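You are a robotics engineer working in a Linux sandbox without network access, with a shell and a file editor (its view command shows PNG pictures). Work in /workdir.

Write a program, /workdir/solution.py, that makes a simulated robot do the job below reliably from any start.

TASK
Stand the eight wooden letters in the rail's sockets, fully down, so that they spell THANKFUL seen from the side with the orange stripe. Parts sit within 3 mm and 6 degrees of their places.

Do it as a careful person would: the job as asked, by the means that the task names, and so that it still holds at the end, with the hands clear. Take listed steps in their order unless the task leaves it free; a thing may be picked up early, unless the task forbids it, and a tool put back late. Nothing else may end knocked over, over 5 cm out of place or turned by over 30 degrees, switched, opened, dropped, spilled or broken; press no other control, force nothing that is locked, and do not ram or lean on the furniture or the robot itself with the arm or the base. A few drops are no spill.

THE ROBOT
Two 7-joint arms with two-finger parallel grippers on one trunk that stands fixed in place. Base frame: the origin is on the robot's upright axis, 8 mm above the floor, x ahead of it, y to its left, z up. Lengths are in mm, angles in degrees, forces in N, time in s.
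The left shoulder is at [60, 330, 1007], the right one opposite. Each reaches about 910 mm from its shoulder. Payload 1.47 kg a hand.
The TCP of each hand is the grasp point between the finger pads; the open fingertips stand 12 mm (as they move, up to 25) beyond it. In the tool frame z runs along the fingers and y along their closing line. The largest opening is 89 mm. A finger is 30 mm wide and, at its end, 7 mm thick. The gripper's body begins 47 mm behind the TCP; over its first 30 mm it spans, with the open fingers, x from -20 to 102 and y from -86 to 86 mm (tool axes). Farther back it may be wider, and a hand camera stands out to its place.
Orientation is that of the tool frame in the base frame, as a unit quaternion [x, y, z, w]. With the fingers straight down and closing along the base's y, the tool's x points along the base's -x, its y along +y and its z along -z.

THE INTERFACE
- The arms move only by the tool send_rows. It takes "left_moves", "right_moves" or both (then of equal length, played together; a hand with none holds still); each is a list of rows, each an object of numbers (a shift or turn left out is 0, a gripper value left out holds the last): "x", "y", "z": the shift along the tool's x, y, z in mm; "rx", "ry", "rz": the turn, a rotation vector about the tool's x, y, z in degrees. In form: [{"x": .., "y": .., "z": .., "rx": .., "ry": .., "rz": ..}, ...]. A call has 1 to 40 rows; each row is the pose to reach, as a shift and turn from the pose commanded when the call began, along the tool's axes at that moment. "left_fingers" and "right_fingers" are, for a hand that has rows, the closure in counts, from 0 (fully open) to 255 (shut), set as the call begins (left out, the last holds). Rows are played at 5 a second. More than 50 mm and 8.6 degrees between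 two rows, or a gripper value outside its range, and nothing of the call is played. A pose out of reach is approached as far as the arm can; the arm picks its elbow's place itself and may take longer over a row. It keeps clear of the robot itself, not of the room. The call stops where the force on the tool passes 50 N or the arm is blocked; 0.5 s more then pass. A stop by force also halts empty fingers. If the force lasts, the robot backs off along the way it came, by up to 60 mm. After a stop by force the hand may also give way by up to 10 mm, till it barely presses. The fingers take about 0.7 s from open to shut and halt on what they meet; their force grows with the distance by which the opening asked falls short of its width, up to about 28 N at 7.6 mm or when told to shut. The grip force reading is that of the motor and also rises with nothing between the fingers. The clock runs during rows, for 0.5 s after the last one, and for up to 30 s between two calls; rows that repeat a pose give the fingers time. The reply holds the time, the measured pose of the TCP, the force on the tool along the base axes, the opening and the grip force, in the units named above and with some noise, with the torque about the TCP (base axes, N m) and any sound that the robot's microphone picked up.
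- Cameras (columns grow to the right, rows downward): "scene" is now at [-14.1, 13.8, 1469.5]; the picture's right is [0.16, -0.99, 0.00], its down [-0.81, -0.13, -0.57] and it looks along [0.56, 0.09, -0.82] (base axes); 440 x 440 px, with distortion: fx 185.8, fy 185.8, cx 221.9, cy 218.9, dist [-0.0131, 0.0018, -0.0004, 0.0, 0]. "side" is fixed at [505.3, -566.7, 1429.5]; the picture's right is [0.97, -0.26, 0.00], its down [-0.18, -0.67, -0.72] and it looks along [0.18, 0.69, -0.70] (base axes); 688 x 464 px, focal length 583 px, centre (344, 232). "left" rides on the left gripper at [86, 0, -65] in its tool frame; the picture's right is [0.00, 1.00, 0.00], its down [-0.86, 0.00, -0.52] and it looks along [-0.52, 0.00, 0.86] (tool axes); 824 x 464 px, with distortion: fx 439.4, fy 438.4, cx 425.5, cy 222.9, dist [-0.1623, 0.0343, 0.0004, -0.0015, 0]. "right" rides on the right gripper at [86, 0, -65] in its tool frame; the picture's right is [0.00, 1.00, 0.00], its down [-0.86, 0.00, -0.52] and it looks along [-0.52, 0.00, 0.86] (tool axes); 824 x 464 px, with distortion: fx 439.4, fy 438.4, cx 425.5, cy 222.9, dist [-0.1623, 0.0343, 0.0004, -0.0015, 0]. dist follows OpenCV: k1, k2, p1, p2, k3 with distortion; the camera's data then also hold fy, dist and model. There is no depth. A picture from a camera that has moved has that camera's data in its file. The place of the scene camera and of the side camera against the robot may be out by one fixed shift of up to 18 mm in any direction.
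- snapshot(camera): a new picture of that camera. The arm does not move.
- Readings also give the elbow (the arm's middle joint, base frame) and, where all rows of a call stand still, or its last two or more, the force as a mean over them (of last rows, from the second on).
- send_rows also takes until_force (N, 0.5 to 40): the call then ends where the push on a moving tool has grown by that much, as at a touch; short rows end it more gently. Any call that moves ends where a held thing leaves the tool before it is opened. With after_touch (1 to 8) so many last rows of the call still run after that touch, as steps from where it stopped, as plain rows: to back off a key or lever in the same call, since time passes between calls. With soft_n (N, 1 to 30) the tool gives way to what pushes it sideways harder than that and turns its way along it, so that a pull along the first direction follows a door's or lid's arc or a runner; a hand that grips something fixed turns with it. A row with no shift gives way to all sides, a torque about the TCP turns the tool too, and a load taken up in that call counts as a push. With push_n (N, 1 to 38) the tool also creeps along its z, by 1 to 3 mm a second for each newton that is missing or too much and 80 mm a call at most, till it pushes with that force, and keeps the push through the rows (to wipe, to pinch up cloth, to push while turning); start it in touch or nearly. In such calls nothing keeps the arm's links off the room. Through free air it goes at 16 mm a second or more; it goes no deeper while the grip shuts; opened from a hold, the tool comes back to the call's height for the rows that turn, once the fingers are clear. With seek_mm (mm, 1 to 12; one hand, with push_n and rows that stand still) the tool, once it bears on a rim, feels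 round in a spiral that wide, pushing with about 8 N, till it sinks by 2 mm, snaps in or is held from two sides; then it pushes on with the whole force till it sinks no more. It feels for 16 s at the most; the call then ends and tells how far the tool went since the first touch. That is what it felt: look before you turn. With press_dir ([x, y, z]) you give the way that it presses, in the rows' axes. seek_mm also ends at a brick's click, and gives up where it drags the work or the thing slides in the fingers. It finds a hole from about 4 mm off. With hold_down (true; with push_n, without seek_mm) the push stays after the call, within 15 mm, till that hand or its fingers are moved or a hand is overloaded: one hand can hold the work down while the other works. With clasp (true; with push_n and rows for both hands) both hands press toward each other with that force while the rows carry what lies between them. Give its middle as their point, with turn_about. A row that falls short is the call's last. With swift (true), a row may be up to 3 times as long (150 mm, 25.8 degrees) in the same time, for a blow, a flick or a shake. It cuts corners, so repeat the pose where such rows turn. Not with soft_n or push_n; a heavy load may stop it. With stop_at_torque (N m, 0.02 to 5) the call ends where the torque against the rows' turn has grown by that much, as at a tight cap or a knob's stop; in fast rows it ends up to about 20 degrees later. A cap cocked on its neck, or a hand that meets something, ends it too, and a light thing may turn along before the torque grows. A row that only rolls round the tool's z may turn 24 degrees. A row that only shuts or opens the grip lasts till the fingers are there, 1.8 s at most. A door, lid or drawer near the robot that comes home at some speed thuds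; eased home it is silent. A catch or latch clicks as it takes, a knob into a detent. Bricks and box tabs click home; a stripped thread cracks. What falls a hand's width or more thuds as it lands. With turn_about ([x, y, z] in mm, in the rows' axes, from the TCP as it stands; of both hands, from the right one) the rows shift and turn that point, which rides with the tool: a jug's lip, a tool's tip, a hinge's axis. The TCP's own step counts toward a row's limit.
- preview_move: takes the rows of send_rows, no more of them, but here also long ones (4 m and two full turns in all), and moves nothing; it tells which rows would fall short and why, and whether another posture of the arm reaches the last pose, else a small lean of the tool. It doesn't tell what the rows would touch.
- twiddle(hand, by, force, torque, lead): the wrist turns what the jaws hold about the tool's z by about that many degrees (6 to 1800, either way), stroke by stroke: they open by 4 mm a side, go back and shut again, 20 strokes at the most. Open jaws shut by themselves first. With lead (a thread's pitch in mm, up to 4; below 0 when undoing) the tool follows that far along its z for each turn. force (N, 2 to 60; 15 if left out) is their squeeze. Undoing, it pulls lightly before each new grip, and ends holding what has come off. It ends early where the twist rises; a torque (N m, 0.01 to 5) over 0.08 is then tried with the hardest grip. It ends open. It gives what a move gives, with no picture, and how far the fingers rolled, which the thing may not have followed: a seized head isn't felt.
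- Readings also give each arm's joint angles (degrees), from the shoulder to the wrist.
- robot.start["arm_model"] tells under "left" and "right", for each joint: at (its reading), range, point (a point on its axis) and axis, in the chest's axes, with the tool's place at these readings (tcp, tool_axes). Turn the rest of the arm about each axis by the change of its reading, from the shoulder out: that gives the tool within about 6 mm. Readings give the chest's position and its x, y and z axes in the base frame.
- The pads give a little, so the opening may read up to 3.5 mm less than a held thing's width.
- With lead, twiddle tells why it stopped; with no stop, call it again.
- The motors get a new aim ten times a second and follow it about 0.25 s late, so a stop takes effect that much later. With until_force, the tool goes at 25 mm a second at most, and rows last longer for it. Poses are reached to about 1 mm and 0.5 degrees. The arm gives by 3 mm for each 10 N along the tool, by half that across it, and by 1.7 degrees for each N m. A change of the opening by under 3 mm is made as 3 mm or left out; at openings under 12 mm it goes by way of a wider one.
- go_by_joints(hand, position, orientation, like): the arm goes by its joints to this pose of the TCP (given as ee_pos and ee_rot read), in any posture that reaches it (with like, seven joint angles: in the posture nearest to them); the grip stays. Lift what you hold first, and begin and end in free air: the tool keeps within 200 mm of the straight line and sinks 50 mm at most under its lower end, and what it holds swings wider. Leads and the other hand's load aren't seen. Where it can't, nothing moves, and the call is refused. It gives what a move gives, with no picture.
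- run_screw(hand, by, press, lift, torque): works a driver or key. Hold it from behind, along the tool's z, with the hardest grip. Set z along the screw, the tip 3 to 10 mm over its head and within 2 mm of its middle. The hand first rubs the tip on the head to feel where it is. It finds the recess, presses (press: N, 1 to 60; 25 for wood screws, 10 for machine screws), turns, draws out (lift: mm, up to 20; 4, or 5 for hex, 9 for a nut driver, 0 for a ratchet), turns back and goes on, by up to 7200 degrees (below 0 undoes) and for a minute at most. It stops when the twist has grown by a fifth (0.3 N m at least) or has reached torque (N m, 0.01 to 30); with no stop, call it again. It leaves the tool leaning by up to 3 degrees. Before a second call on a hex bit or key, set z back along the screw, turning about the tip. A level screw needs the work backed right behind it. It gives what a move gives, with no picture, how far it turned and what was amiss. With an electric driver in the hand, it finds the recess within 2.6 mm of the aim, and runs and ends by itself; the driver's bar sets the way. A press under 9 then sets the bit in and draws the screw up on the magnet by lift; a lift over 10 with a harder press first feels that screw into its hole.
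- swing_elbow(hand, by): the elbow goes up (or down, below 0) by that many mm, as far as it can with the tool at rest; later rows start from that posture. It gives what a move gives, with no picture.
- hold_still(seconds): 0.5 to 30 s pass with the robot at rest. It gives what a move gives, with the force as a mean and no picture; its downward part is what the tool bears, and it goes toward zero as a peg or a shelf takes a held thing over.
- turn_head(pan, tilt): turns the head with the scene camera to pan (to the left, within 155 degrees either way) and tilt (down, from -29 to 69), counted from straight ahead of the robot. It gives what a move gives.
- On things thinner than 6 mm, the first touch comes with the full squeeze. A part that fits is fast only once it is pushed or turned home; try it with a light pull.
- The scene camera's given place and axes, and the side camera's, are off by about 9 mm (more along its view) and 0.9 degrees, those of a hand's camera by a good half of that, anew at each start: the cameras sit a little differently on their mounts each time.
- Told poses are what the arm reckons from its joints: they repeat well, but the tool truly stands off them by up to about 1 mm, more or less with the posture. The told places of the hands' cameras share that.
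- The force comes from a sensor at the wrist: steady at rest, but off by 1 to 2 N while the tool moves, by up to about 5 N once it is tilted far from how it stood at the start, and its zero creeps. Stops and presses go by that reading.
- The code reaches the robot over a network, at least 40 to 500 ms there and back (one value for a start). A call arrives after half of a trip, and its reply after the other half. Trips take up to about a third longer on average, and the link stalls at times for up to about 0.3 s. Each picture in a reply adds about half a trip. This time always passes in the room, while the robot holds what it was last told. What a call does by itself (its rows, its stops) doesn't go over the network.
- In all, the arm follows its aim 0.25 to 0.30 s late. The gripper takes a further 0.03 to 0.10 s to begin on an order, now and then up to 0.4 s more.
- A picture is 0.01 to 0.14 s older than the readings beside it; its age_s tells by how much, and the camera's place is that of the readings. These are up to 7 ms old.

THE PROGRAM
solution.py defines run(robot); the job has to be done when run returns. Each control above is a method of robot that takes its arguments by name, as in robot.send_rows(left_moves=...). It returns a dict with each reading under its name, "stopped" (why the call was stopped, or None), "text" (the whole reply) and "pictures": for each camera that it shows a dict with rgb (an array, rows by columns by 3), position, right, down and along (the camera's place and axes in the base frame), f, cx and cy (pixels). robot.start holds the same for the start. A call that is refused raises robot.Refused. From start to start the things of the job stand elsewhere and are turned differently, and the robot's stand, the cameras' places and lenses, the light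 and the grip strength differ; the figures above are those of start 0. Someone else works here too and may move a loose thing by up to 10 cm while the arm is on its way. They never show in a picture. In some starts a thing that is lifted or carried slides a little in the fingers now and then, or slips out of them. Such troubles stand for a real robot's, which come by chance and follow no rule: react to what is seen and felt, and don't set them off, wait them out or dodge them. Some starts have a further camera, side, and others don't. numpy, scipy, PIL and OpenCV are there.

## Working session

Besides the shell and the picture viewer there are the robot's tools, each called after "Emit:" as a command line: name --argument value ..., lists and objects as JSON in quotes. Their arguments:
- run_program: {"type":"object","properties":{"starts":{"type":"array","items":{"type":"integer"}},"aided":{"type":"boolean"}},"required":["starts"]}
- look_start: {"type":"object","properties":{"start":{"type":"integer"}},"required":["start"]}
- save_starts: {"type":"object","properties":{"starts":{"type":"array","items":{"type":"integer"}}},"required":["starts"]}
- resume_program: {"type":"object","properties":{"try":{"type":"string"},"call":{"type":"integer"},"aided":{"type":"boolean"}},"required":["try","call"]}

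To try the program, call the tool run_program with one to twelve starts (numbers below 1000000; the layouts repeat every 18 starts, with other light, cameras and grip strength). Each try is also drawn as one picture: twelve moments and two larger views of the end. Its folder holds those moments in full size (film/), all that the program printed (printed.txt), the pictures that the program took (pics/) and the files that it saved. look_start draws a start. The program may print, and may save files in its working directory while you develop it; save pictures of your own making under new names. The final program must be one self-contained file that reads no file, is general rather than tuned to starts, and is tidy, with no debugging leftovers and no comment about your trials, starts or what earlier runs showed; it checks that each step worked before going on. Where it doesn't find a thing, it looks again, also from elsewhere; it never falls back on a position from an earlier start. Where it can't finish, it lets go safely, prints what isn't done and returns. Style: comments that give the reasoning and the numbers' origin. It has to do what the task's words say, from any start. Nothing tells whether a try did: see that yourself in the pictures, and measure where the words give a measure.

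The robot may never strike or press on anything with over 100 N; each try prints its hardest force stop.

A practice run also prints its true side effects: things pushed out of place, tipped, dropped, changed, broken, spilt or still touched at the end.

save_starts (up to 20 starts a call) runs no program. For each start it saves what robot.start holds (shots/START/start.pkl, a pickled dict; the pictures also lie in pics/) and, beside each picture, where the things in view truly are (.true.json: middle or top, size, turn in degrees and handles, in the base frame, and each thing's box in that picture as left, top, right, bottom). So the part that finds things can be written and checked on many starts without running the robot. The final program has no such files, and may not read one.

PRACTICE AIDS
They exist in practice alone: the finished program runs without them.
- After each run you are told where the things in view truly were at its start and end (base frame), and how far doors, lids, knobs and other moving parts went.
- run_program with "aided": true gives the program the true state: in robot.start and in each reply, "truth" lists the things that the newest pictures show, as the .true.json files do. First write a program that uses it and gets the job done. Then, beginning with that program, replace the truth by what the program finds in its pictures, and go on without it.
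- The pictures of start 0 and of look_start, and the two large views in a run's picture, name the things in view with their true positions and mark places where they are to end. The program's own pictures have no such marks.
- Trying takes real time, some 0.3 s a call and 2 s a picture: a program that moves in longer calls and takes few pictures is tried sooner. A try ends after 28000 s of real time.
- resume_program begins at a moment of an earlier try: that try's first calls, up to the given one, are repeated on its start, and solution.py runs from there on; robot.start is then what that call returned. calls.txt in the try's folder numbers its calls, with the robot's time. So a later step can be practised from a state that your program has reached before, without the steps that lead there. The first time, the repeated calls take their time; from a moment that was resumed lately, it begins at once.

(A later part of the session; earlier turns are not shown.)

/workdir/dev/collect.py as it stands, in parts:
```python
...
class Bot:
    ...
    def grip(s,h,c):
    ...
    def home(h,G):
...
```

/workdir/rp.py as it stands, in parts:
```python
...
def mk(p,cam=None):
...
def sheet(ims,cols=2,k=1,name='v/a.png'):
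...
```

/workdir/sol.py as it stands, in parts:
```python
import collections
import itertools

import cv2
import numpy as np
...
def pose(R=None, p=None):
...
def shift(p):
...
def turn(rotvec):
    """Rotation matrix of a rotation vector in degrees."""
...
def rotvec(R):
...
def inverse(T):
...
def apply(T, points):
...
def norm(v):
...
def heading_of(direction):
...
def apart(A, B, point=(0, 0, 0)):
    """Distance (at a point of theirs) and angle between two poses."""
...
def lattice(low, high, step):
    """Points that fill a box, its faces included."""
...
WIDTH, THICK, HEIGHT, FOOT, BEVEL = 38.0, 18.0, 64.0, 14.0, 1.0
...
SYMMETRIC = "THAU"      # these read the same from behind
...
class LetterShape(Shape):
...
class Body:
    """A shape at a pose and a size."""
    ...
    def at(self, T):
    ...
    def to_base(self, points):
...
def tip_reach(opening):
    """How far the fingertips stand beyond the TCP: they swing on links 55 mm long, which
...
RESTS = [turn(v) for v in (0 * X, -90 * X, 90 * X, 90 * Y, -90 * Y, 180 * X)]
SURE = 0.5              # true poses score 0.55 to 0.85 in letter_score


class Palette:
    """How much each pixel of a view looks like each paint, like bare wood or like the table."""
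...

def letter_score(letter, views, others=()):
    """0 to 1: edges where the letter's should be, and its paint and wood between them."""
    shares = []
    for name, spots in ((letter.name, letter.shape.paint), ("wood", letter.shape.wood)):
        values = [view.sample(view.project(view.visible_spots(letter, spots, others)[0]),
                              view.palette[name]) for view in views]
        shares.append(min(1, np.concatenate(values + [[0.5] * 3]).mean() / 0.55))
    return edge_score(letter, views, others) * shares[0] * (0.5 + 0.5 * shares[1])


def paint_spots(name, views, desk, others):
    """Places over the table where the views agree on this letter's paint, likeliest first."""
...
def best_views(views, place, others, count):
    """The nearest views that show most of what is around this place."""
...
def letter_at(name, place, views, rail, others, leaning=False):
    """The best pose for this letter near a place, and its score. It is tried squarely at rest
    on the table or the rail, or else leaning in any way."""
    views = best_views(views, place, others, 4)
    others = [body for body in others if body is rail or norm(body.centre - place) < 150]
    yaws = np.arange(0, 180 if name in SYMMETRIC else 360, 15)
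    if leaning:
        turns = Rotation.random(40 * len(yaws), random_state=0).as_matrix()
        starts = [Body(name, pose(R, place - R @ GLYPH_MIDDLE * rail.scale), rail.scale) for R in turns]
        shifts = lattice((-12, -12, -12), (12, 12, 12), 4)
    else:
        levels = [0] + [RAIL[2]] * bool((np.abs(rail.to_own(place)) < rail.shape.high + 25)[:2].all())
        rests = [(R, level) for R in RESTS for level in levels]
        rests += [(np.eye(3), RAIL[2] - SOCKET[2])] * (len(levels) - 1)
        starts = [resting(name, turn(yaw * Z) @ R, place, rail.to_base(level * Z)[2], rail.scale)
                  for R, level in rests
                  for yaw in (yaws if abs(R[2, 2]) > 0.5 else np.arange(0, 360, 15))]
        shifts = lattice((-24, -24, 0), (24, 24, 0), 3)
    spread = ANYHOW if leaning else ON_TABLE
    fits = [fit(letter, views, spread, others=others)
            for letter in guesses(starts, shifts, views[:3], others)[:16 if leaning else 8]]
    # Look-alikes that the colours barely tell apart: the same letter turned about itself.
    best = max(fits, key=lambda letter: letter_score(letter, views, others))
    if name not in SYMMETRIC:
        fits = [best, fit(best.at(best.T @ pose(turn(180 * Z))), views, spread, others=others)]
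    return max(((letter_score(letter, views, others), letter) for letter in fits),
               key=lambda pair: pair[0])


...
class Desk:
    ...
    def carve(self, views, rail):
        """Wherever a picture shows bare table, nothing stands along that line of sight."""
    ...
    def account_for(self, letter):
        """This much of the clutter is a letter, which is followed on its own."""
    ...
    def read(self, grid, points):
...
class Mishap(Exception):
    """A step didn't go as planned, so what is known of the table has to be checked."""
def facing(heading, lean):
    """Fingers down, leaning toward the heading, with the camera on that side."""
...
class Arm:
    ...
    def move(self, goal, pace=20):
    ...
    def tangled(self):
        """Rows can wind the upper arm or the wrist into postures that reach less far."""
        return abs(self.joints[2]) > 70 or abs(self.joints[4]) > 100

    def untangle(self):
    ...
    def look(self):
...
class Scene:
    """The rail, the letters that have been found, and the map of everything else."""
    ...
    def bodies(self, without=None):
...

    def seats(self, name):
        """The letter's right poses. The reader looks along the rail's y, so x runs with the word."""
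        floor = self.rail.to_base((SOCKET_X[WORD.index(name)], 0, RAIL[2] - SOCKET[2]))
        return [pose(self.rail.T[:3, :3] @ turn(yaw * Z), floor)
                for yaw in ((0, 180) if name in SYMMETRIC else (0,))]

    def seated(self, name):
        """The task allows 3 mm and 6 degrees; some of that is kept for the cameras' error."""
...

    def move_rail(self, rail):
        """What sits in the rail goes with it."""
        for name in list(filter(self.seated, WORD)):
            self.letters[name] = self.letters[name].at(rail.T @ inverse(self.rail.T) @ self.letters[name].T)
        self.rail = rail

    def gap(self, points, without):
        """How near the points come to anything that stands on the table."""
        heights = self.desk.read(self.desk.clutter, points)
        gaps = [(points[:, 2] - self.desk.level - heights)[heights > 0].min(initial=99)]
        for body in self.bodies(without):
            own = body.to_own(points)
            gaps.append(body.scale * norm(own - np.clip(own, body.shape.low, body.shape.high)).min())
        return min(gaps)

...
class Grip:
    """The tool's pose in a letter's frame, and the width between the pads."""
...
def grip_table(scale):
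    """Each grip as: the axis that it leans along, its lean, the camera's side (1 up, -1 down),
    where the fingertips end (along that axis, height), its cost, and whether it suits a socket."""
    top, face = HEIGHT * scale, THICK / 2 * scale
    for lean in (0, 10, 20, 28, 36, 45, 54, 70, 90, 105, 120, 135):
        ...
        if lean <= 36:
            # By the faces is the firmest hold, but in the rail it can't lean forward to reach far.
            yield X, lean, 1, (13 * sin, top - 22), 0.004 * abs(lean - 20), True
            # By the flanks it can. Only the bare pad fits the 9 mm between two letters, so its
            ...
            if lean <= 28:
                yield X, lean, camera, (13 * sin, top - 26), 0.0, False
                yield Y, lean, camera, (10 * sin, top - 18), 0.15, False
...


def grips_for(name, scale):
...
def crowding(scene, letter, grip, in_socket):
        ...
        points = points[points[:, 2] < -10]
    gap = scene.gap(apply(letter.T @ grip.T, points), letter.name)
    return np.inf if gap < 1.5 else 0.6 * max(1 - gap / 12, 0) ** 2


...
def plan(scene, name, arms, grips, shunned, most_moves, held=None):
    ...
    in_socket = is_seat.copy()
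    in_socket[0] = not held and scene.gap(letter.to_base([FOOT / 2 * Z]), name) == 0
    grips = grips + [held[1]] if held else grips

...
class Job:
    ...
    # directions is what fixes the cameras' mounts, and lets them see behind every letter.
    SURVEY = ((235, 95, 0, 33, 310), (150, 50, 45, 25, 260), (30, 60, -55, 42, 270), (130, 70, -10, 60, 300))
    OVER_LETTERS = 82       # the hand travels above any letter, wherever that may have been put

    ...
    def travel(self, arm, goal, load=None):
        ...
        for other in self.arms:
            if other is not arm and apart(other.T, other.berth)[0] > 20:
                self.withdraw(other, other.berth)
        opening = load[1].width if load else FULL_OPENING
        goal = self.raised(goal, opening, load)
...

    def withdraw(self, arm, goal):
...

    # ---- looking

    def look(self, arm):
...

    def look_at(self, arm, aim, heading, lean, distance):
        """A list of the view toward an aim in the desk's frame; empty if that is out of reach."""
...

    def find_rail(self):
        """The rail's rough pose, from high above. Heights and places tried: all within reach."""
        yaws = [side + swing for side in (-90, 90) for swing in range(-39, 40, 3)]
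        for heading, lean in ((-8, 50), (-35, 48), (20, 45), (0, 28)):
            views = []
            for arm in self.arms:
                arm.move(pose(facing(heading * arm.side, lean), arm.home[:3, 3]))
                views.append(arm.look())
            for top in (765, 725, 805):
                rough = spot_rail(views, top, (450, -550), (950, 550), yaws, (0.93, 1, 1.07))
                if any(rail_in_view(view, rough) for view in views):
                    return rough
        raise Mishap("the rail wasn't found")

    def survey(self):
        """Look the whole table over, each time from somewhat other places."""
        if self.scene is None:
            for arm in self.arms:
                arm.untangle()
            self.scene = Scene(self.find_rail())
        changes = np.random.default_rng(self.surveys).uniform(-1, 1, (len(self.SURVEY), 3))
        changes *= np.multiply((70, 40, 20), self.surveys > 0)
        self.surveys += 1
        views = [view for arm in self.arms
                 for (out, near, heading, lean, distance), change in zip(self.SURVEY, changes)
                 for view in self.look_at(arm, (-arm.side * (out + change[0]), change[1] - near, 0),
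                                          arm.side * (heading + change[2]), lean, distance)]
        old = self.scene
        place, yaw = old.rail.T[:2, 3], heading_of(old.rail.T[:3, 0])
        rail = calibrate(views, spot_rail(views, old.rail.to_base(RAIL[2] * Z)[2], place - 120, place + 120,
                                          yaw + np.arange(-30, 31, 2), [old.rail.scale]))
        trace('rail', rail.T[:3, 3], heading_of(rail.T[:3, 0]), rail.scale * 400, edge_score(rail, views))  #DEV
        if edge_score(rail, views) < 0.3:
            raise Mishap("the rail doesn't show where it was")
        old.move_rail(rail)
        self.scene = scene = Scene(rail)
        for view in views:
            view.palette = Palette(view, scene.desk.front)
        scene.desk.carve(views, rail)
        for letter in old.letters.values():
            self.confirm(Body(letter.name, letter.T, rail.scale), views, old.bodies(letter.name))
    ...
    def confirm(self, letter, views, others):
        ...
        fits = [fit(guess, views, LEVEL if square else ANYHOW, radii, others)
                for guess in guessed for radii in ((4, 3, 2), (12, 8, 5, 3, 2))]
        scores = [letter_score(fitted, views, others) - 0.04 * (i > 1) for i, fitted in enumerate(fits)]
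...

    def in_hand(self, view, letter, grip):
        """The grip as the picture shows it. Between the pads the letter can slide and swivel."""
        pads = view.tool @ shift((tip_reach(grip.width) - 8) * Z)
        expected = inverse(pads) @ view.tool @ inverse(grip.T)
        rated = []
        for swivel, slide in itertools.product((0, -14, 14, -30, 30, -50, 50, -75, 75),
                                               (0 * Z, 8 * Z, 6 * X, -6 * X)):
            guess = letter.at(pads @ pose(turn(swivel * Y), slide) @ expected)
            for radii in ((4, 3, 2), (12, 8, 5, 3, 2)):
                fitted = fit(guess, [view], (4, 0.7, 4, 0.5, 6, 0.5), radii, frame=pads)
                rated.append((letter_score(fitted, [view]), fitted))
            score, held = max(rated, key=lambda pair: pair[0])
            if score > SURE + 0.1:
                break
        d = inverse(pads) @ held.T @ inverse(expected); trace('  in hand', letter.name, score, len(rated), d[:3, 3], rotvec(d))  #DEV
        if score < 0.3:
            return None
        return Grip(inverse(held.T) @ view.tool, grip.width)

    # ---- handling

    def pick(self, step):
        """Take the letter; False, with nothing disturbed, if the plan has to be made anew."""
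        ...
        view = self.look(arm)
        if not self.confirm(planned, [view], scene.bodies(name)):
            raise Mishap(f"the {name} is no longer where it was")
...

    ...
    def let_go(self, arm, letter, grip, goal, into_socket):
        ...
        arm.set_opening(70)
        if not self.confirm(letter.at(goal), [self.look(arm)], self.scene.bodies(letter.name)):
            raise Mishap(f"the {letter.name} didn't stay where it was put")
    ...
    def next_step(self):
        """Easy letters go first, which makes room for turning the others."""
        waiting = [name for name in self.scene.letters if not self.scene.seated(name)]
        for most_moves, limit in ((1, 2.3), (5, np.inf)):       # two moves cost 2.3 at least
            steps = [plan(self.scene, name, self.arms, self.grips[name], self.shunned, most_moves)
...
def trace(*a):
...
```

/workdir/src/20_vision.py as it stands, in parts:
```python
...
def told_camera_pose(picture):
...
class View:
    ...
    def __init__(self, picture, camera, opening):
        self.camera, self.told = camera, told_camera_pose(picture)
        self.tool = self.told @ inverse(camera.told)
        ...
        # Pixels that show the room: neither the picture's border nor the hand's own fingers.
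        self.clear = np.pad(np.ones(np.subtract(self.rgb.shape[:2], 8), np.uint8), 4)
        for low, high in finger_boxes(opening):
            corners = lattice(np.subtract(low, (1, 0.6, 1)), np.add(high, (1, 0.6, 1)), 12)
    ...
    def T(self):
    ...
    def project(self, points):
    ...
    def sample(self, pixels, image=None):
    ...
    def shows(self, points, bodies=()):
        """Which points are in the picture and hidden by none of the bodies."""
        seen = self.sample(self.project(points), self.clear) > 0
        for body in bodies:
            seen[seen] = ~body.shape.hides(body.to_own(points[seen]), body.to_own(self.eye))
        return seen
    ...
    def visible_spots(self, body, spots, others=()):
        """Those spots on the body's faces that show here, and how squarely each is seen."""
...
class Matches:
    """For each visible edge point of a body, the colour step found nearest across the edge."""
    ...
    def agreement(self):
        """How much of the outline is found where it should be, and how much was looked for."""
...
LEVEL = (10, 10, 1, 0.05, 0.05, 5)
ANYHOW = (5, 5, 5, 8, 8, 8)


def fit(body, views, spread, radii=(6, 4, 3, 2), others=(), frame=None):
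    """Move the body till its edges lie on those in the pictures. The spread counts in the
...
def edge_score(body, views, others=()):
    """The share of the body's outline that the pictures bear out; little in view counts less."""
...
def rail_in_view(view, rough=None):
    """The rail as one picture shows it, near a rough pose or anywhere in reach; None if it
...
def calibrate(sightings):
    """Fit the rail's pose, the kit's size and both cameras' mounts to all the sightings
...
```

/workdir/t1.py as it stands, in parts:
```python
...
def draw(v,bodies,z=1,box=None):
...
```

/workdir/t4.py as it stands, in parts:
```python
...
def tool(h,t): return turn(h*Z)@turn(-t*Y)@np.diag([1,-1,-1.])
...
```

```bash
cd /workdir && python3 - <<'E'
p='/workdir/src/'
s=open(p+'70_job.py').read()
a=s.index('    def find_rail'); b=s.index('    def in_hand')
s=s[:a]+'''    def find_rail(self):
        """The rail's pose to about a centimetre, from two places high above."""
        sightings = {}
        for (heading, lean), arm in itertools.product(((-12, 55), (-40, 55), (15, 50), (-15, 30)), self.arms):
            if self.scene:
                self.withdraw(arm, arm.home)
            arm.untangle()
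            arm.move(pose(facing(heading * arm.side, lean), arm.home[:3, 3] + 50 * X))
            view = arm.look()
            rail = rail_in_view(view)
            if rail:
                sightings[view] = rail
            if len(sightings) == 2:
                return calibrate(sightings)
        raise Mishap("the rail wasn't found")

    def survey(self):
        """Look the whole table over, each time from somewhat other places, and map it anew."""
        old = self.scene = self.scene or Scene(self.find_rail())
        changes = np.random.default_rng(self.surveys).uniform(-1, 1, (len(self.SURVEY), 3))
        changes *= np.multiply((70, 40, 20), self.surveys > 0)
        self.surveys += 1
        views = [view for arm in self.arms
                 for (out, near, heading, lean, distance), change in zip(self.SURVEY, changes)
                 for view in self.look_at(arm, (-arm.side * (out + change[0]), change[1] - near, 0),
                                          arm.side * (heading + change[2]), lean, distance)]
        sightings = {view: rail_in_view(view, old.rail) for view in views}
        sightings = {view: rail for view, rail in sightings.items() if rail}
        rail = len(sightings) > len(views) / 2 and calibrate(sightings)
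        if rail: trace('rail', len(sightings), len(views), rail.T[:3, 3], heading_of(rail.T[:3, 0]), rail.scale * 400, edge_score(rail, views))  #DEV
        if not rail or edge_score(rail, views, old.letters.values()) < 0.6:
            self.scene = Scene(self.find_rail())
            raise Mishap("the rail is no longer where it was")
        old.move_rail(rail)
        self.scene = Scene(rail)
        self.scene.take_stock(views, [Body(name, letter.T, rail.scale) for name, letter in old.letters.items()])
        self.grips = self.grips or {name: grips_for(name, rail.scale) for name in WORD}

    def confirm(self, letter, view):
        """Whether the view shows the letter about there. The scene follows what it shows."""
        score, letter = refitted(letter, [view], self.scene.bodies(letter.name))
        self.scene.letters.pop(letter.name, None)
        if score > SURE - 0.1:
            self.scene.letters[letter.name] = letter
        return letter.name in self.scene.letters

'''+s[b:]
s=s.replace("self.confirm(planned, [view], scene.bodies(name))","self.confirm(planned, view)")
s=s.replace("self.confirm(letter.at(goal), [self.look(arm)], self.scene.bodies(letter.name))","self.confirm(letter.at(goal), self.look(arm))")
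open(p+'70_job.py','w').write(s)

s=open(p+'30_letters.py').read()
a=s.index('    # Look-alikes that')
s=s[:a]+'''    return refitted(max(fits, key=lambda letter: letter_score(letter, views, others)), views, others)


def refitted(letter, views, others):
    """The score and the refined pose of a letter that should be about where it is said to be."""
    views = best_views(views, letter.centre, others, 4)
    spread = LEVEL if np.abs(letter.T[2, :3]).max() > 0.999 else ANYHOW
    rated = []
    # Colours barely tell a letter's back from its front, so the other way round is tried too.
    for yaw, radii in itertools.product((0,) if letter.name in SYMMETRIC else (0, 180), (NEAR, WIDE)):
        fitted = fit(letter.at(letter.T @ pose(turn(yaw * Z))), views, spread, radii, others)
        rated.append((letter_score(fitted, views, others) - 0.03 * bool(yaw), fitted))
    best = max(rated, key=SCORE); trace('  refit', letter.name, np.array([r[0] for r in rated]), best[1].centre, best[1].centre - letter.centre, apart(best[1].T, letter.T)[1])  #DEV
    return max(rated, key=SCORE)
'''
s=s.replace("SURE = 0.5              # true poses score 0.55 to 0.85 in letter_score\n","SURE = 0.5              # in letter_score, true poses get 0.65 to 0.9 and other things under 0.45\nSCORE = operator.itemgetter(0)      # of a (score, letter) pair\n")
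open(p+'30_letters.py','w').write(s)
s=open(p+'10_shapes.py').read()
s=s.replace("import itertools\n","import itertools\nimport operator\n");open(p+'10_shapes.py','w').write(s)
s=open(p+'20_vision.py').read()
s=s.replace("ANYHOW = (5, 5, 5, 8, 8, 8)\n","ANYHOW = (5, 5, 5, 8, 8, 8)\n# How many pixels from each edge a fit looks, round by round.\nNEAR, WIDE = (4, 3, 2), (12, 8, 5, 3, 2)\n");open(p+'20_vision.py','w').write(s)
s=open(p+'70_job.py').read()
s=s.replace("((4, 3, 2), (12, 8, 5, 3, 2))","(NEAR, WIDE)").replace("key=lambda pair: pair[0]","key=SCORE");open(p+'70_job.py','w').write(s)
s=open(p+'60_plan.py').read()
s=s.replace('''    def seats(self''','''    def take_stock(self, views, expected):
        """Map the table and find the letters, of which some are expected at known poses."""
        for view in views:
            view.palette = Palette(view, self.desk.front)
        self.desk.carve(views, self.rail)
        rated = [refitted(letter, views, [self.rail] + [other for other in expected if other is not letter])
                 for letter in expected]
        self.admit(rated, SURE + 0.2)
        # Each round looks harder for those still missing, and knows better what hides what.
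        for count, leaning in ((3, False), (10, False), (4, True)):
            rated += [letter_at(name, place, views, self.rail, self.bodies(), leaning)
                      for name in WORD if name not in self.letters
                      for place in itertools.islice(paint_spots(name, views, self.desk, self.bodies()), count)]
            self.admit(rated, SURE if leaning else SURE + 0.12)
        for letter in self.letters.values():
            self.desk.account_for(letter)

    def admit(self, rated, least):
        """One pale letter can pass for another, so each place goes to the one that fits best."""
        for score, letter in sorted(rated, key=SCORE, reverse=True):
            if score > least and letter.name not in self.letters and all(
                    norm(letter.centre - other.centre) > 16 for other in self.letters.values()):
                self.letters[letter.name] = letter
                trace('  admit', letter.name, score, letter.centre, rotvec(letter.T))  #DEV

    def seats(self''')
open(p+'60_plan.py','w').write(s)
E
./build.sh; cp sol.py solution.py
```

```text
(no output)
```

Emit:
run_program --starts '[18]'

```text
start 18: the program ran to its end; ended at 390 s after 190 calls; force stops 0; side effects: none; picture: runs/008_start18/film.png
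truly, at the start (base frame, mm): letter rail middle [782.0, 63.0, 741.0], turned -76.0 degrees; wooden letter middle [710.0, -249.0, 758.0], turned -153.0 degrees; wooden letter middle [675.0, 170.0, 736.0], turned -76.0 degrees; wooden letter middle [695.0, -150.0, 758.0], turned 132.0 degrees; wooden letter middle [610.0, 241.0, 758.0], turned 10.0 degrees; wooden letter middle [652.0, 72.0, 758.0], turned -55.0 degrees; wooden letter middle [727.0, -63.0, 758.0], turned -18.0 degrees; wooden letter middle [682.0, 302.0, 758.0], turned 175.0 degrees; wooden letter middle [671.0, 13.0, 736.0], turned -88.0 degrees; small wooden pumpkin middle [734.0, -342.0, 742.0], turned -115.0 degrees
truly, at the end (base frame, mm): letter rail middle [782.0, 63.0, 741.0], turned -76.0 degrees; wooden letter middle [710.0, -249.0, 758.0], turned -153.0 degrees; wooden letter middle [675.0, 170.0, 736.0], turned -76.0 degrees; wooden letter middle [767.0, 129.0, 771.0], turned 104.0 degrees; wooden letter middle [635.0, 241.0, 758.0], turned -105.0 degrees; wooden letter middle [786.0, 50.0, 770.0], turned -76.0 degrees; wooden letter middle [727.0, -63.0, 758.0], turned -18.0 degrees; wooden letter middle [682.0, 302.0, 758.0], turned 175.0 degrees; wooden letter middle [671.0, 13.0, 736.0], turned -88.0 degrees; wooden leaf middle [540.0, 751.0, 754.0], turned 40.0 degrees; small wooden pumpkin middle [734.0, -342.0, 742.0], turned -115.0 degrees; wooden leaf middle [607.0, 748.0, 754.0], turned 120.0 degrees
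Looking again: the K couldn't be put where it should go.
Looking again: the N couldn't be put where it should go.
Looking again: the N couldn't be put where it should go.
not seated: ['T', 'H', 'N', 'K', 'F', 'U', 'L']
```

```bash
cd /workdir; sed -n '/^STEP/,/MISHAP/p' runs/008_start18/log.txt | grep -v 'plan' | cut -c1-150 | head -90
```

```text
STEP A l T36 690,-145/t36 r-13>765,135/t36 r-72 True
    r 88.00 [ 418.3 -449.7 1031.4] 88.80 [0.0, -0.1, 0.0] [ -90   53  116  113  125  -82 -145] 
preview left hand would fall short: row 17, 18, 19, 20, 21 (row 17: the arm is stretched; short by 23.0 mm and 2.0 degrees; another posture of the arm
    l 90.70 [ 479.8  280.2 1062.8] 88.80 [0.1, 0.1, 0.0] [ -90  -31   69  106 -139  -64  150] 
    l 94.40 [ 480.   279.5 1061.2] 88.80 [-0.1, 0.4, -0.1] [  7 -29   0 137  -4  47  10] 
    l 99.00 [ 690.2 -145.   829.1] 88.80 [-0.1, 0.0, -0.2] [ 25  55  14  74  -7  16 -10] 
    l 101.00 [ 690.3 -144.5  829.1] 70.10 [0.0, 0.0, -0.1] [ 25  55  14  74  -7  16 -11] 
  picture 10
  refit A [0.78 0.78] [ 694.74 -150.51  757.44] [-0.03 -0.02  0.28] 0.22
    l 103.60 [ 690.3 -144.5  829.2] 30.70 [0.0, 0.0, -0.1] [ 25  55  14  74  -7  16 -11] 
    l 104.80 [ 690.4 -145.5  829.3] 30.70 [0.0, -0.1, -0.2] [ 26  55  14  74  -7  16 -10] 
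    l 108.00 [ 689.7 -145.   785.9] 30.70 [0.0, 0.1, 0.0] [ 26  59  14  73  -7  13 -11] 
    l 110.10 [ 689.8 -144.7  786.3] 17.30 [0.5, -0.2, 1.5] [ 26  59  13  73  -7  13 -11] 
    l 115.20 [765.2 134.4 824.5] 17.30 [0.0, -0.3, -0.5] [-17  62  42  68  -3  46 -72] 
  picture 11
  in hand A 0.50 72 [-0.18  0.61  0.08] [ 0.    0.85 -0.  ]
  rail 0.88 [-0.63  0.08  0.23] 0.11
    l 117.40 [765.1 135.5 824.5] 17.30 [0.2, -0.4, -0.3] [-17  62  42  67  -3  46 -72] 
    l 119.00 [765.5 135.5 819.7] 17.30 [-0.1, -0.5, 0.0] [-17  62  42  67  -3  46 -72] 
    l 120.30 [764.8 135.4 815.9] 17.30 [0.1, -0.3, -0.4] [-16  62  41  67  -4  46 -72] 
    l 121.50 [765.8 135.4 815.8] 17.30 [0.1, -0.1, -0.4] [-17  63  41  68  -3  45 -72] 
    l 122.90 [765.  135.6 816.8] 17.30 [0.1, -0.1, -0.3] [-17  62  42  68  -3  45 -72] 
    l 126.90 [765.7 135.6 799.6] 17.30 [0.4, -0.4, 0.4] [-16  64  41  67  -4  44 -72] stopped in row 15 (left hand): the force on the tool changed by 
  put A True True -0.37 [0.48 0.2 ]
    l 128.60 [765.7 135.6 799.6] 27.50 [0.2, -0.3, -0.1] [-16  64  41  67  -4  44 -72] 
    l 130.40 [765.4 135.8 829.5] 27.50 [0.0, -0.2, -0.3] [-16  61  41  67  -3  47 -71] 
    l 132.40 [765.4 135.8 829.3] 69.60 [0.1, -0.3, -0.4] [-16  61  41  67  -3  47 -71] 
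  picture 12
  refit A [0.68 0.68] [766.57 129.11 771.35] [0.35 0.4  0.41] 0.17
STEP K l T36 648,78/t36 r-39>786,49/t36 r-65 True
    l 136.00 [648.1  78.2 828. ] 69.60 [0.1, 0.0, -0.2] [-17  37  40 114   4   7 -47] 
    l 137.80 [647.9  77.8 828.1] 69.60 [0.1, 0.0, -0.3] [-17  37  40 114   4   7 -47] 
  picture 13
  refit K [0.77 0.77 0.54 0.54] [652.02  71.85 757.56] [-0.17  0.01 -0.11] 0.16
    l 140.30 [647.9  77.8 828.2] 30.70 [0.1, 0.0, -0.2] [-17  37  40 114   4   7 -47] 
    l 141.50 [647.9  77.8 828.2] 30.70 [0.0, 0.0, -0.2] [-17  37  40 114   4   7 -47] 
    l 144.80 [647.8  77.3 786.3] 30.70 [0.1, -0.1, -0.2] [-15  43  38 113   2   3 -49] 
    l 146.70 [648.2  77.2 786.3] 17.30 [0.3, -0.2, -0.2] [-16  43  38 113   2   2 -49] 
    l 149.90 [785.9  48.  824.5] 17.30 [0.1, -0.1, -0.3] [ -2  71  39  48  -4  50 -66] 
  picture 14
  in hand K 0.50 72 [ 0.16 -0.39  2.02] [  0.01 -87.71  -0.02]
  rail 0.90 [-0.07 -0.09 -0.15] 0.11
MISHAP the K couldn't be put where it should go
STEP N l T28 605,240/t28 r24>776,90/t28 r-66 True
    r 240.50 [ 417.4 -449.1 1032.5] 88.80 [-0.3, -0.5, 0.4] [ -89   53  117  113  124  -83 -144] 
    l 243.20 [ 480.3  279.3 1062.3] 88.80 [-0.1, 0.4, -0.2] [  99  -18  -71  105  148  -60 -144] 
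    l 247.60 [ 480.2  280.  1062.3] 88.80 [0.1, 0.3, -0.2] [  6 -29   1 137  -4  46  10] 
    l 250.70 [603.5 239.3 826.1] 88.80 [0.0, 0.4, 0.0] [  4  17   1 129 -49  10  63] 
    l 252.70 [603.4 239.4 826.3] 69.60 [0.0, 0.4, 0.0] [  4  17   2 129 -49  10  63] 
  picture 23
  refit N [0.79 0.79 0.61 0.61] [610.   240.95 757.  ] [-0.21 -0.22 -0.54] 0.13
    l 255.20 [603.4 239.4 826.3] 30.70 [0.0, 0.5, -0.1] [  4  17   2 129 -49  10  63] 
    l 256.50 [604.9 239.9 826.2] 30.70 [0.0, 0.3, -0.1] [  5  17   1 128 -49  10  63] 
    l 259.50 [604.5 240.6 786.8] 30.70 [0.1, 0.6, -0.1] [ 11  23  -7 126 -61   5  76] 
    l 261.60 [604.4 240.5 786.9] 17.30 [0.0, 0.5, 0.0] [ 11  23  -7 126 -61   5  76] 
    l 266.50 [776.1  88.5 874.5] 17.30 [0.1, -0.1, -0.4] [ -9  67  50  50 -23  61 -56] 
  picture 24
  in hand N 0.61 2 [ 0.1   0.47 -0.5 ] [-0.04 -0.31  0.01]
  rail 0.83 [-0.71  1.4  -0.04] 0.06
    l 268.30 [775.4  91.8 874.7] 17.30 [0.1, -0.1, -0.6] [ -9  67  50  51 -23  60 -56] 
    l 270.40 [775.7  92.2 856.7] 17.30 [0.0, 0.1, 0.1] [-10  68  50  51 -23  59 -57] stopped in row 6 (left hand): the force on the tool changed by as
    l 274.80 [621.5 247.6 799.4] 17.30 [0.2, -0.1, -0.4] [-51  43  54 119 -22  21 -49] 
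  picture 25
  in hand N 0.71 2 [-0.23  0.04  0.17] [0.09 0.2  0.03]
    l 276.60 [621.6 247.7 799.5] 17.30 [0.2, -0.1, -0.4] [-50  42  54 119 -21  21 -48] 
    l 278.00 [621.6 247.7 793.7] 17.30 [0.1, 0.0, -0.5] [-50  43  53 119 -22  20 -48] 
    l 280.30 [622.7 248.1 786.9] 17.30 [0.2, 0.0, 0.1] [-49  44  53 118 -22  21 -49] stopped in row 7 (left hand): the force on the tool changed by as
  put N False True -0.39 [0.9  0.43]
    l 281.90 [621.7 248.  786.9] 27.50 [0.0, 0.0, -0.3] [-49  44  53 119 -22  21 -49] 
    l 283.90 [621.8 247.8 826.5] 27.50 [0.0, 0.1, -0.3] [-53  40  58 119 -19  25 -49] 
    l 286.00 [621.9 247.9 826.4] 69.60 [0.0, 0.2, -0.2] [-53  40  58 119 -19  25 -49] 
  picture 26
  refit N [0.77 0.77 0.6  0.6 ] [625.07 243.01 756.69] [ 1.03  0.27 -0.33] 0.20
MISHAP the N couldn't be put where it should go
STEP N l W28 623,241/t28 r47>774,84/t28 r38 True
    r 347.60 [ 420.8 -449.7 1032. ] 88.80 [-0.3, -0.4, 0.0] [-151   41  140  137  -25   62    2] 
    l 351.20 [624.1 242.2 827.1] 88.80 [-0.2, 0.5, 0.0] [ 23  21 -12 121 -41  21  78] 
    l 353.10 [624.2 242.1 827.1] 69.60 [-0.1, 0.5, 0.0] [ 23  21 -12 121 -41  21  78] 
  picture 35
  refit N [0.83 0.83 0.55 0.55] [625.43 242.17 756.66] [-0.41 -0.44 -0.51] 0.25
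    l 355.30 [624.2 242.1 827.1] 50.90 [-0.1, 0.6, -0.2] [ 23  21 -12 121 -41  21  78] 
    l 356.50 [622.2 240.8 826.7] 50.90 [0.1, 0.7, 0.0] [ 23  21 -12 121 -41  21  79] 
    l 358.90 [622.6 240.2 802.3] 50.90 [0.1, 0.6, 0.0] [ 24  24 -14 121 -44  18  82] 
    l 361.20 [622.7 240.6 802.5] 36.00 [0.2, 0.5, -0.1] [ 24  24 -13 121 -43  18  82] 
    l 365.40 [772.9  83.6 888.5] 36.00 [0.3, 0.8, -0.1] [ 21  46   1  70 -26  42  52] 
  picture 36
  in hand N 0.85 2 [-0.34  0.6   0.44] [0.28 0.03 0.27]
  rail 0.92 [0.15 0.   0.38] 0.04
    l 367.10 [774.2  84.9 888.9] 36.00 [-0.1, 0.6, -0.4] [ 21  47   2  69 -25  43  51] 
    l 369.40 [774.7  84.8 872.1] 36.00 [0.2, 0.7, 0.3] [ 21  48   1  69 -25  41  52] stopped in row 7 (left hand): the force on the tool changed by as
```

```bash
cd /workdir && grep -n 'admit K\|plan K\|^rail' runs/008_start18/log.txt | cut -c1-160; cat > t7.py <<'E'
from rp import *
P=views(sys.argv[1]);V=[mk(P[int(i)]) for i in sys.argv[2:]]
sheet([draw(v,[v.rail,*v.letters.values()]) for v in V],2,.8 if len(V)<5 else .6)
E
python3 t7.py 008 11 14 24 36
```

```text
29:rail 8 8 [782.65  63.32 726.9 ] -76.40 380.99 0.92
57:  admit K 0.82 [652.19  71.84 757.67] [  0.03  -0.03 -54.4 ]
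63:  plan K 1.65 ['l T36 648,78/t36 r-39>786,48/t36 r-65']
96:  plan K 1.64 ['l T36 648,78/t36 r-39>786,49/t36 r-65']
136:rail 8 8 [782.46  62.77 726.5 ] -76.49 381.58 0.76
172:  admit K 0.73 [785.42  50.71 769.83] [-42.5  -52.99 -67.81]
229:rail 8 8 [782.49  63.39 726.83] -76.42 380.45 0.82
243:  admit K 0.80 [785.86  49.75 768.86] [-45.43 -57.8  -66.16]
```

View /workdir/v/a.png

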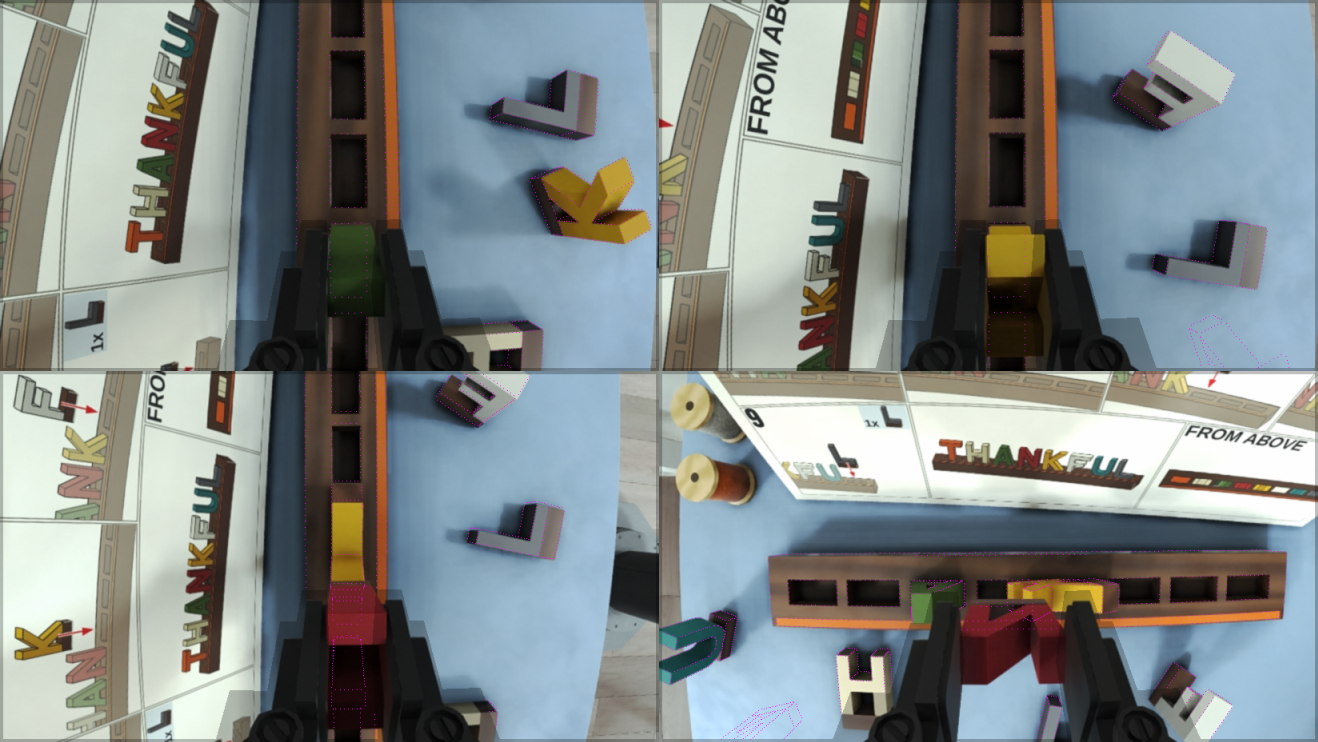

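```bash
cd /workdir && cat > t8.py <<'E'
from rp import *
P=views('008');ims=[]
for i,n,gz in ((11,'A',[689.8,-144.7,786.3]),(14,'K',[648.2,77.2,786.3]),(24,'N',[604.4,240.5,786.9]),(36,'N',[622.7,240.6,802.5])):
    v=mk(P[i]);v0=mk(P[i-1]);G=pose(v0.tool[:3,:3],gz);L=v.letters[n].at(v.tool@inverse(G)@v.letters[n].T)
    pads=v.tool@shift(16*Z)
    for sw in (0.3,6):
        f=fit(L,[v],(2,.7,2,.5,sw,.5),NEAR,frame=pads);d=inverse(pads)@f.T@inverse(L.T)@pads
        pts=v.visible_spots(f,f.shape.paint)[0];px=v.project(pts)
        print(n,sw,d[:3,3],rotvec(d),np.array(Matches(v,f,3).agreement()),len(pts),v.sample(px,v.palette[n]).mean().round(2),np.quantile(v.sample(px,v.palette.features),[.1,.5,.9],axis=0).T.round(1).tolist())
    v.rgb=255*(np.clip(v.rgb,0,255)/255)**.6
    ims.append(draw(v,[f],3,(340,264,500,464)))
sheet(ims,4,.7)
E
python3 t8.py | cut -c1-110
```

```text
A 0.3 [ 1.27  0.32 -1.77] [-0.07  0.22  0.07] [22.66 36.8 ] 35 0.9 [[-0.1, -0.1, -0.0], [0.5, 0.7, 0.7], [-1.4
A 6 [ 0.18  0.34 -0.93] [-0.09  0.74  0.04] [23.87 38.49] 35 0.91 [[-0.1, -0.1, -0.0], [0.6, 0.7, 0.7], [-1.4,
K 0.3 [1.14 0.39 0.16] [-0.15 -0.14  0.02] [28.36 57.  ] 45 0.39 [[0.3, 0.4, 0.5], [0.3, 0.7, 1.4], [-2.4, -1.
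K 6 [1.13 0.39 0.11] [-0.11 -0.96 -0.03] [26.05 56.  ] 45 0.39 [[0.3, 0.4, 0.5], [0.3, 0.7, 1.4], [-2.4, -1.8,
N 0.3 [-0.46  0.26  0.24] [-0.11 -0.26  0.05] [40.12 54.07] 38 0.68 [[0.7, 1.2, 1.2], [0.0, 0.0, 0.1], [-2.3, 
N 6 [-0.15  0.28  0.01] [-0.08 -0.49  0.05] [39.31 53.25] 35 0.66 [[0.7, 0.9, 1.2], [0.0, 0.0, 0.1], [-2.3, -1
N 0.3 [0.23 0.63 0.03] [0.19 0.1  0.48] [127.82 142.52] 92 0.91 [[1.0, 1.2, 1.2], [0.0, 0.0, 0.1], [-1.6, -1.1
N 6 [0.2  0.64 0.05] [0.19 0.13 0.48] [127.85 142.55] 92 0.91 [[1.0, 1.2, 1.2], [0.0, 0.0, 0.1], [-1.6, -1.1, 
```

View /workdir/v/a.png

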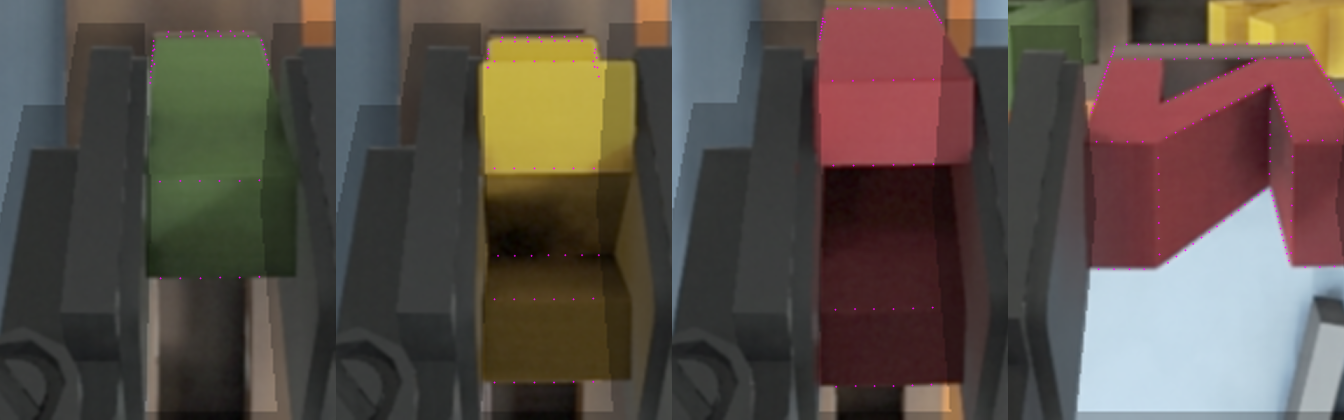

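```bash
cd /workdir && head -28 runs/008_start18/log.txt | grep -v picture | cut -c1-110; tail -3 runs/008_start18/calls.txt | cut -c1-300; grep -m1 'force on the tool' runs/008_start18/log.txt
```

```text
    l 0.00 [ 419.9  195.1 1063.1] 88.80 [0.0, 0.0, 0.0] [  72  -26  -41  119  -17   81 -143] 
    r 0.00 [ 435.9 -155.4 1009.5] 88.80 [0.0, 0.0, 0.0] [  66  -15  -37  122   -9   70 -146] 
    l 3.90 [ 480.2  280.  1062.3] 88.80 [0.0, 0.1, 0.0] [  7 -29   0 138  -4  46  10] 
    l 6.20 [ 530.4  279.9 1061.7] 88.80 [-0.3, 0.2, 0.0] [ 20 -28 -15 155   0  -1  -9] 
    r 13.90 [ 479.7 -280.2 1061.9] 88.80 [-0.2, -0.1, 0.3] [  8 -29   0 137  -4  47  10] 
    r 16.20 [ 530.2 -279.5 1062.7] 88.80 [-0.3, 0.0, 0.0] [ 19 -28 -15 155  -1  -2  -7] 
    r 22.60 [ 420.3 -450.7 1030.9] 88.80 [0.2, -0.2, 0.8] [  4 -33 -21 138  -8  57 -11] 
    l 25.80 [587.9 256.9 931.1] 88.80 [-0.1, 0.3, 0.1] [-28   0  36 134 -40  18  57] 
    l 29.80 [686.5 175.8 887.1] 88.80 [0.0, 0.6, 0.2] [  0  39  31  83 -48  67 104] 
    l 35.50 [663.  126.6 883.4] 88.80 [-0.1, 0.0, 0.1] [-41  42  58 114 -59  11  17] 
    l 36.90 [663.5 124.2 881.8] 88.80 [0.1, -0.1, -0.1] [-41  44  57 114 -62   7  14] 
    l 41.40 [551.1 163.6 879.5] 88.80 [-0.1, 0.4, 0.1] [ -29    7   54  140 -128   36  143] 
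    l 45.10 [ 422.3  450.5 1032.1] 88.80 [0.0, 0.2, 0.1] [-111  -13   76  107 -156  -64  137] 
    r 48.80 [ 699.3 -198.1  932. ] 88.80 [-0.2, 0.0, 0.1] [ 21  19  -9 111  13  16 -12] 
    r 52.80 [748.5 -84.7 886.2] 88.80 [0.0, 0.3, -0.1] [ 43  51 -31  66   4  51  55] 
    r 58.60 [706.8 -49.5 882.7] 88.80 [-0.3, -0.1, -0.1] [ -1  38  24  91  31  30 -73] 
    r 60.00 [704.5 -48.  882.3] 88.80 [-0.4, -0.2, 0.0] [ -4  39  27  92  32  29 -80] 
    r 64.40 [ 623.8 -133.9  878.2] 88.80 [-0.3, -0.2, 0.1] [-40  64  77 133  31 -55 -77] 
188 384.8 s snapshot
189 388.3 s send_rows
190 389.9 s send_rows
    l 126.90 [765.7 135.6 799.6] 17.30 [0.4, -0.4, 0.4] [-16  64  41  67  -4  44 -72] stopped in row 15 (left hand): the force on the tool changed by as much as was asked; the commanded pose now lies on the row's line, as far along as the tool got
```

```bash
cd /workdir && python3 - <<'E'
p='/workdir/src/'
def sub(f,*pairs):
    s=open(p+f).read()
    for a,b in zip(pairs[::2],pairs[1::2]):
        assert s.count(a)==1,(f,a,s.count(a)); s=s.replace(a,b)
    open(p+f,'w').write(s)
open('/workdir/ed.py','w').write('''p='/workdir/src/'
def sub(f,*pairs):
    s=open(p+f).read()
    for a,b in zip(pairs[::2],pairs[1::2]):
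        assert s.count(a)==1,(f,a,s.count(a)); s=s.replace(a,b)
    open(p+f,'w').write(s)
def between(f,a,b,new):
    s=open(p+f).read(); i=s.index(a); j=s.index(b,i) if b else len(s); open(p+f,'w').write(s[:i]+new+s[j:])
''')
from importlib import import_module
import sys;sys.path.insert(0,'/workdir');between=import_module('ed').between
sub('20_vision.py',"self.camera, self.told = camera, told_camera_pose(picture)","self.camera, self.told, self.opening = camera, told_camera_pose(picture), opening",
'''        self.clear = np.pad(np.ones(np.subtract(self.rgb.shape[:2], 8), np.uint8), 4)
''','''        self.inside = np.pad(np.ones(np.subtract(self.rgb.shape[:2], 8), np.uint8), 4)
        self.clear = self.inside.copy()
''',
'''        seen = self.sample(self.project(points), self.clear) > 0
''','''        pixels = self.project(points)
        between_pads = np.abs(apply(inverse(self.tool), points)[..., 1]) < self.opening / 2 + 2
        seen = np.where(between_pads, self.sample(pixels, self.inside), self.sample(pixels, self.clear)) > 0
''')
sub('30_letters.py','''def letter_score(letter, views, others=()):
    """0 to 1: edges where the letter's should be, and its paint and wood between them."""
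''','''def letter_score(letter, views, others=(), by_colour=1.0):
    """0 to 1: edges where the letter's should be, and its paint and wood between them."""
''',"* shares[0] * (0.5 + 0.5 * shares[1])","* (shares[0] * (0.5 + 0.5 * shares[1])) ** by_colour")
sub('60_plan.py',"0.004 * abs(lean - 20), True","(max(lean - 18, 0) / 22) ** 2, True",
'''            # By the faces is the firmest hold, but in the rail it can't lean forward to reach far.
''','''            # By the faces is the firmest hold, but in the rail it can't lean forward to reach far,
            # and much of a lean aside hides the foot from the camera.
''',
"yield X, lean, camera, (13 * sin, top - 26), 0.0, False","yield X, lean, camera, (13 * sin, top - 26), 0.1 * (lean > 20), False",
'''    gap = scene.gap(apply(letter.T @ grip.T, points), letter.name)
''','''    gap = scene.gap(apply(letter.T @ grip.T, points), scene.bodies(letter.name))
''',
'''    def gap(self, points, without):
        """How near the points come to anything that stands on the table."""''','''    def gap(self, points, bodies):
        """How near the points come to these bodies or to the other things on the table."""''',
'''        for body in self.bodies(without):
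            own =''','''        for body in bodies:
            own =''',
"scene.gap(letter.to_base([FOOT / 2 * Z]), name) == 0","letter.T[2, 2] > 0.99 and scene.gap(letter.to_base([Z]), [scene.rail]) == 0",
'''    def move_rail''','''    def blocked(self, name):
        """Whether another letter stands in the way down to this one's socket."""
        shaft = lattice(LetterShape.low, LetterShape.high + HEIGHT * Z, 8) * self.rail.scale
        return self.gap(apply(self.seats(name)[0], shaft), self.bodies(name)[1:]) < 2

    def move_rail''')
between('70_job.py','    def in_hand','    # ---- handling','''    def in_hand(self, view, letter, grip):
        """The grip as the picture shows it, or None. Between the pads a letter can only slide
        and swivel; it lies in their shade, so its colour counts for little."""
        pads = view.tool @ shift((tip_reach(grip.width) - 8) * Z)
        expected = inverse(pads) @ view.tool @ inverse(grip.T)

        def rate(swivel, slide, spread, radii):
            guess = letter.at(pads @ pose(turn(swivel * Y), slide) @ expected)
            fitted = fit(guess, [view], spread, radii, frame=pads)
            return letter_score(fitted, [view], by_colour=0.3) - abs(swivel) / 500, fitted

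        score, held = rate(0, 0 * Z, (1, 0.7, 1, 0.5, 0.5, 0.5), (6, 4, 3, 2))
        first = score  #DEV
        swivels = (0, -8, 8) + (-18, 18, -30, 30, -45, 45, -60, 60, -80, 80) * bool(score < SURE)
        slipped = max((rate(swivel, slide, (4, 0.7, 4, 0.5, 6, 0.5), (24, 16) + WIDE)
                       for swivel in swivels for slide in (0 * Z, 8 * Z, 6 * X, -6 * X)), key=SCORE)
        if slipped[0] > score + 0.05:
            score, held = slipped
        d = inverse(pads) @ held.T @ inverse(expected); trace('  in hand', letter.name, first, slipped[0], d[:3, 3], rotvec(d))  #DEV
        return Grip(inverse(held.T) @ view.tool, grip.width) if score > SURE - 0.1 else None

''')
sub('70_job.py','''            if other is not arm and apart(other.T, other.berth)[0] > 20:
                self.withdraw(other, other.berth)
''','''            if other is not arm:
                self.park(other)
''','''            self.withdraw(arm, arm.home)
            arm.untangle()
            path =''','''            self.go_home(arm)
            path =''','''            self.withdraw(arm, arm.home)
            arm.untangle()
        else''','''            self.go_home(arm)
        else''','''            if self.scene:
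                self.withdraw(arm, arm.home)
            arm.untangle()
''','''            self.go_home(arm)
''','''    # ---- looking
''','''    def go_home(self, arm):
        """A move by the joints swings wide, so it begins only away from the table."""
        if self.scene:
            self.withdraw(arm, arm.home)
        arm.untangle()

    def park(self, arm):
        if apart(arm.T, arm.berth)[0] > 20:
            if arm.tangled:
                self.go_home(arm)
            self.withdraw(arm, arm.berth)

    # ---- looking
''',"(130, 70, -10, 60, 300)","(110, 45, -15, 54, 290)",
"if not self.scene.seated(name)]\n        for most","if not self.scene.seated(name) and not self.scene.blocked(name)]\n        for most")
sub('50_arm.py',"abs(self.joints[4]) > 100","abs(self.joints[4]) > 100 or self.joints[5] < -30")
E
./build.sh; cp sol.py solution.py; cat > lg.sh <<'E'
#!/bin/bash
# short digest of a run's log
for d in "$@"; do echo "== $d"; grep -v '^    \|plan\|picture\|admit' /workdir/runs/$d/log.txt | awk '/^rail/{s=1} /^STEP/{s=0} !(s&&/refit/)' | sed 's/  */ /g; s/\[ /[/g' | cut -c1-120; done
E
chmod +x lg.sh
```

```text
(no output)
```

Emit:
run_program --starts '[18]'

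```text
start 18: the program ran to its end; ended at 951 s after 498 calls; force stops 0; side effects: none; picture: runs/009_start18/film.png
truly, at the start (base frame, mm): letter rail middle [782.0, 63.0, 741.0], turned -76.0 degrees; wooden letter middle [710.0, -249.0, 758.0], turned -153.0 degrees; wooden letter middle [675.0, 170.0, 736.0], turned -76.0 degrees; wooden letter middle [695.0, -150.0, 758.0], turned 132.0 degrees; wooden letter middle [610.0, 241.0, 758.0], turned 10.0 degrees; wooden letter middle [652.0, 72.0, 758.0], turned -55.0 degrees; wooden letter middle [727.0, -63.0, 758.0], turned -18.0 degrees; wooden letter middle [682.0, 302.0, 758.0], turned 175.0 degrees; wooden letter middle [671.0, 13.0, 736.0], turned -88.0 degrees; small wooden pumpkin middle [734.0, -342.0, 742.0], turned -115.0 degrees
truly, at the end (base frame, mm): letter rail middle [787.0, 54.0, 741.0], turned -75.0 degrees; wooden letter middle [747.0, 206.0, 771.0], turned 106.0 degrees; wooden letter middle [758.0, 162.0, 771.0], turned -75.0 degrees; wooden letter middle [770.0, 119.0, 771.0], turned 105.0 degrees; wooden letter middle [782.0, 76.0, 771.0], turned -75.0 degrees; wooden letter middle [793.0, 33.0, 771.0], turned -75.0 degrees; wooden letter middle [805.0, -11.0, 771.0], turned -75.0 degrees; wooden letter middle [816.0, -54.0, 771.0], turned 105.0 degrees; wooden letter middle [844.0, -92.0, 784.0], turned -74.0 degrees; wooden leaf middle [540.0, 751.0, 754.0], turned 40.0 degrees; small wooden pumpkin middle [734.0, -342.0, 742.0], turned -115.0 degrees; wooden leaf middle [607.0, 748.0, 754.0], turned 120.0 degrees
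Looking again: the fingers met something on their way to the U.
Looking again: the U is no longer where it was.
Looking again: the L didn't stay where it was put.
not seated: ['T', 'U', 'L']
```

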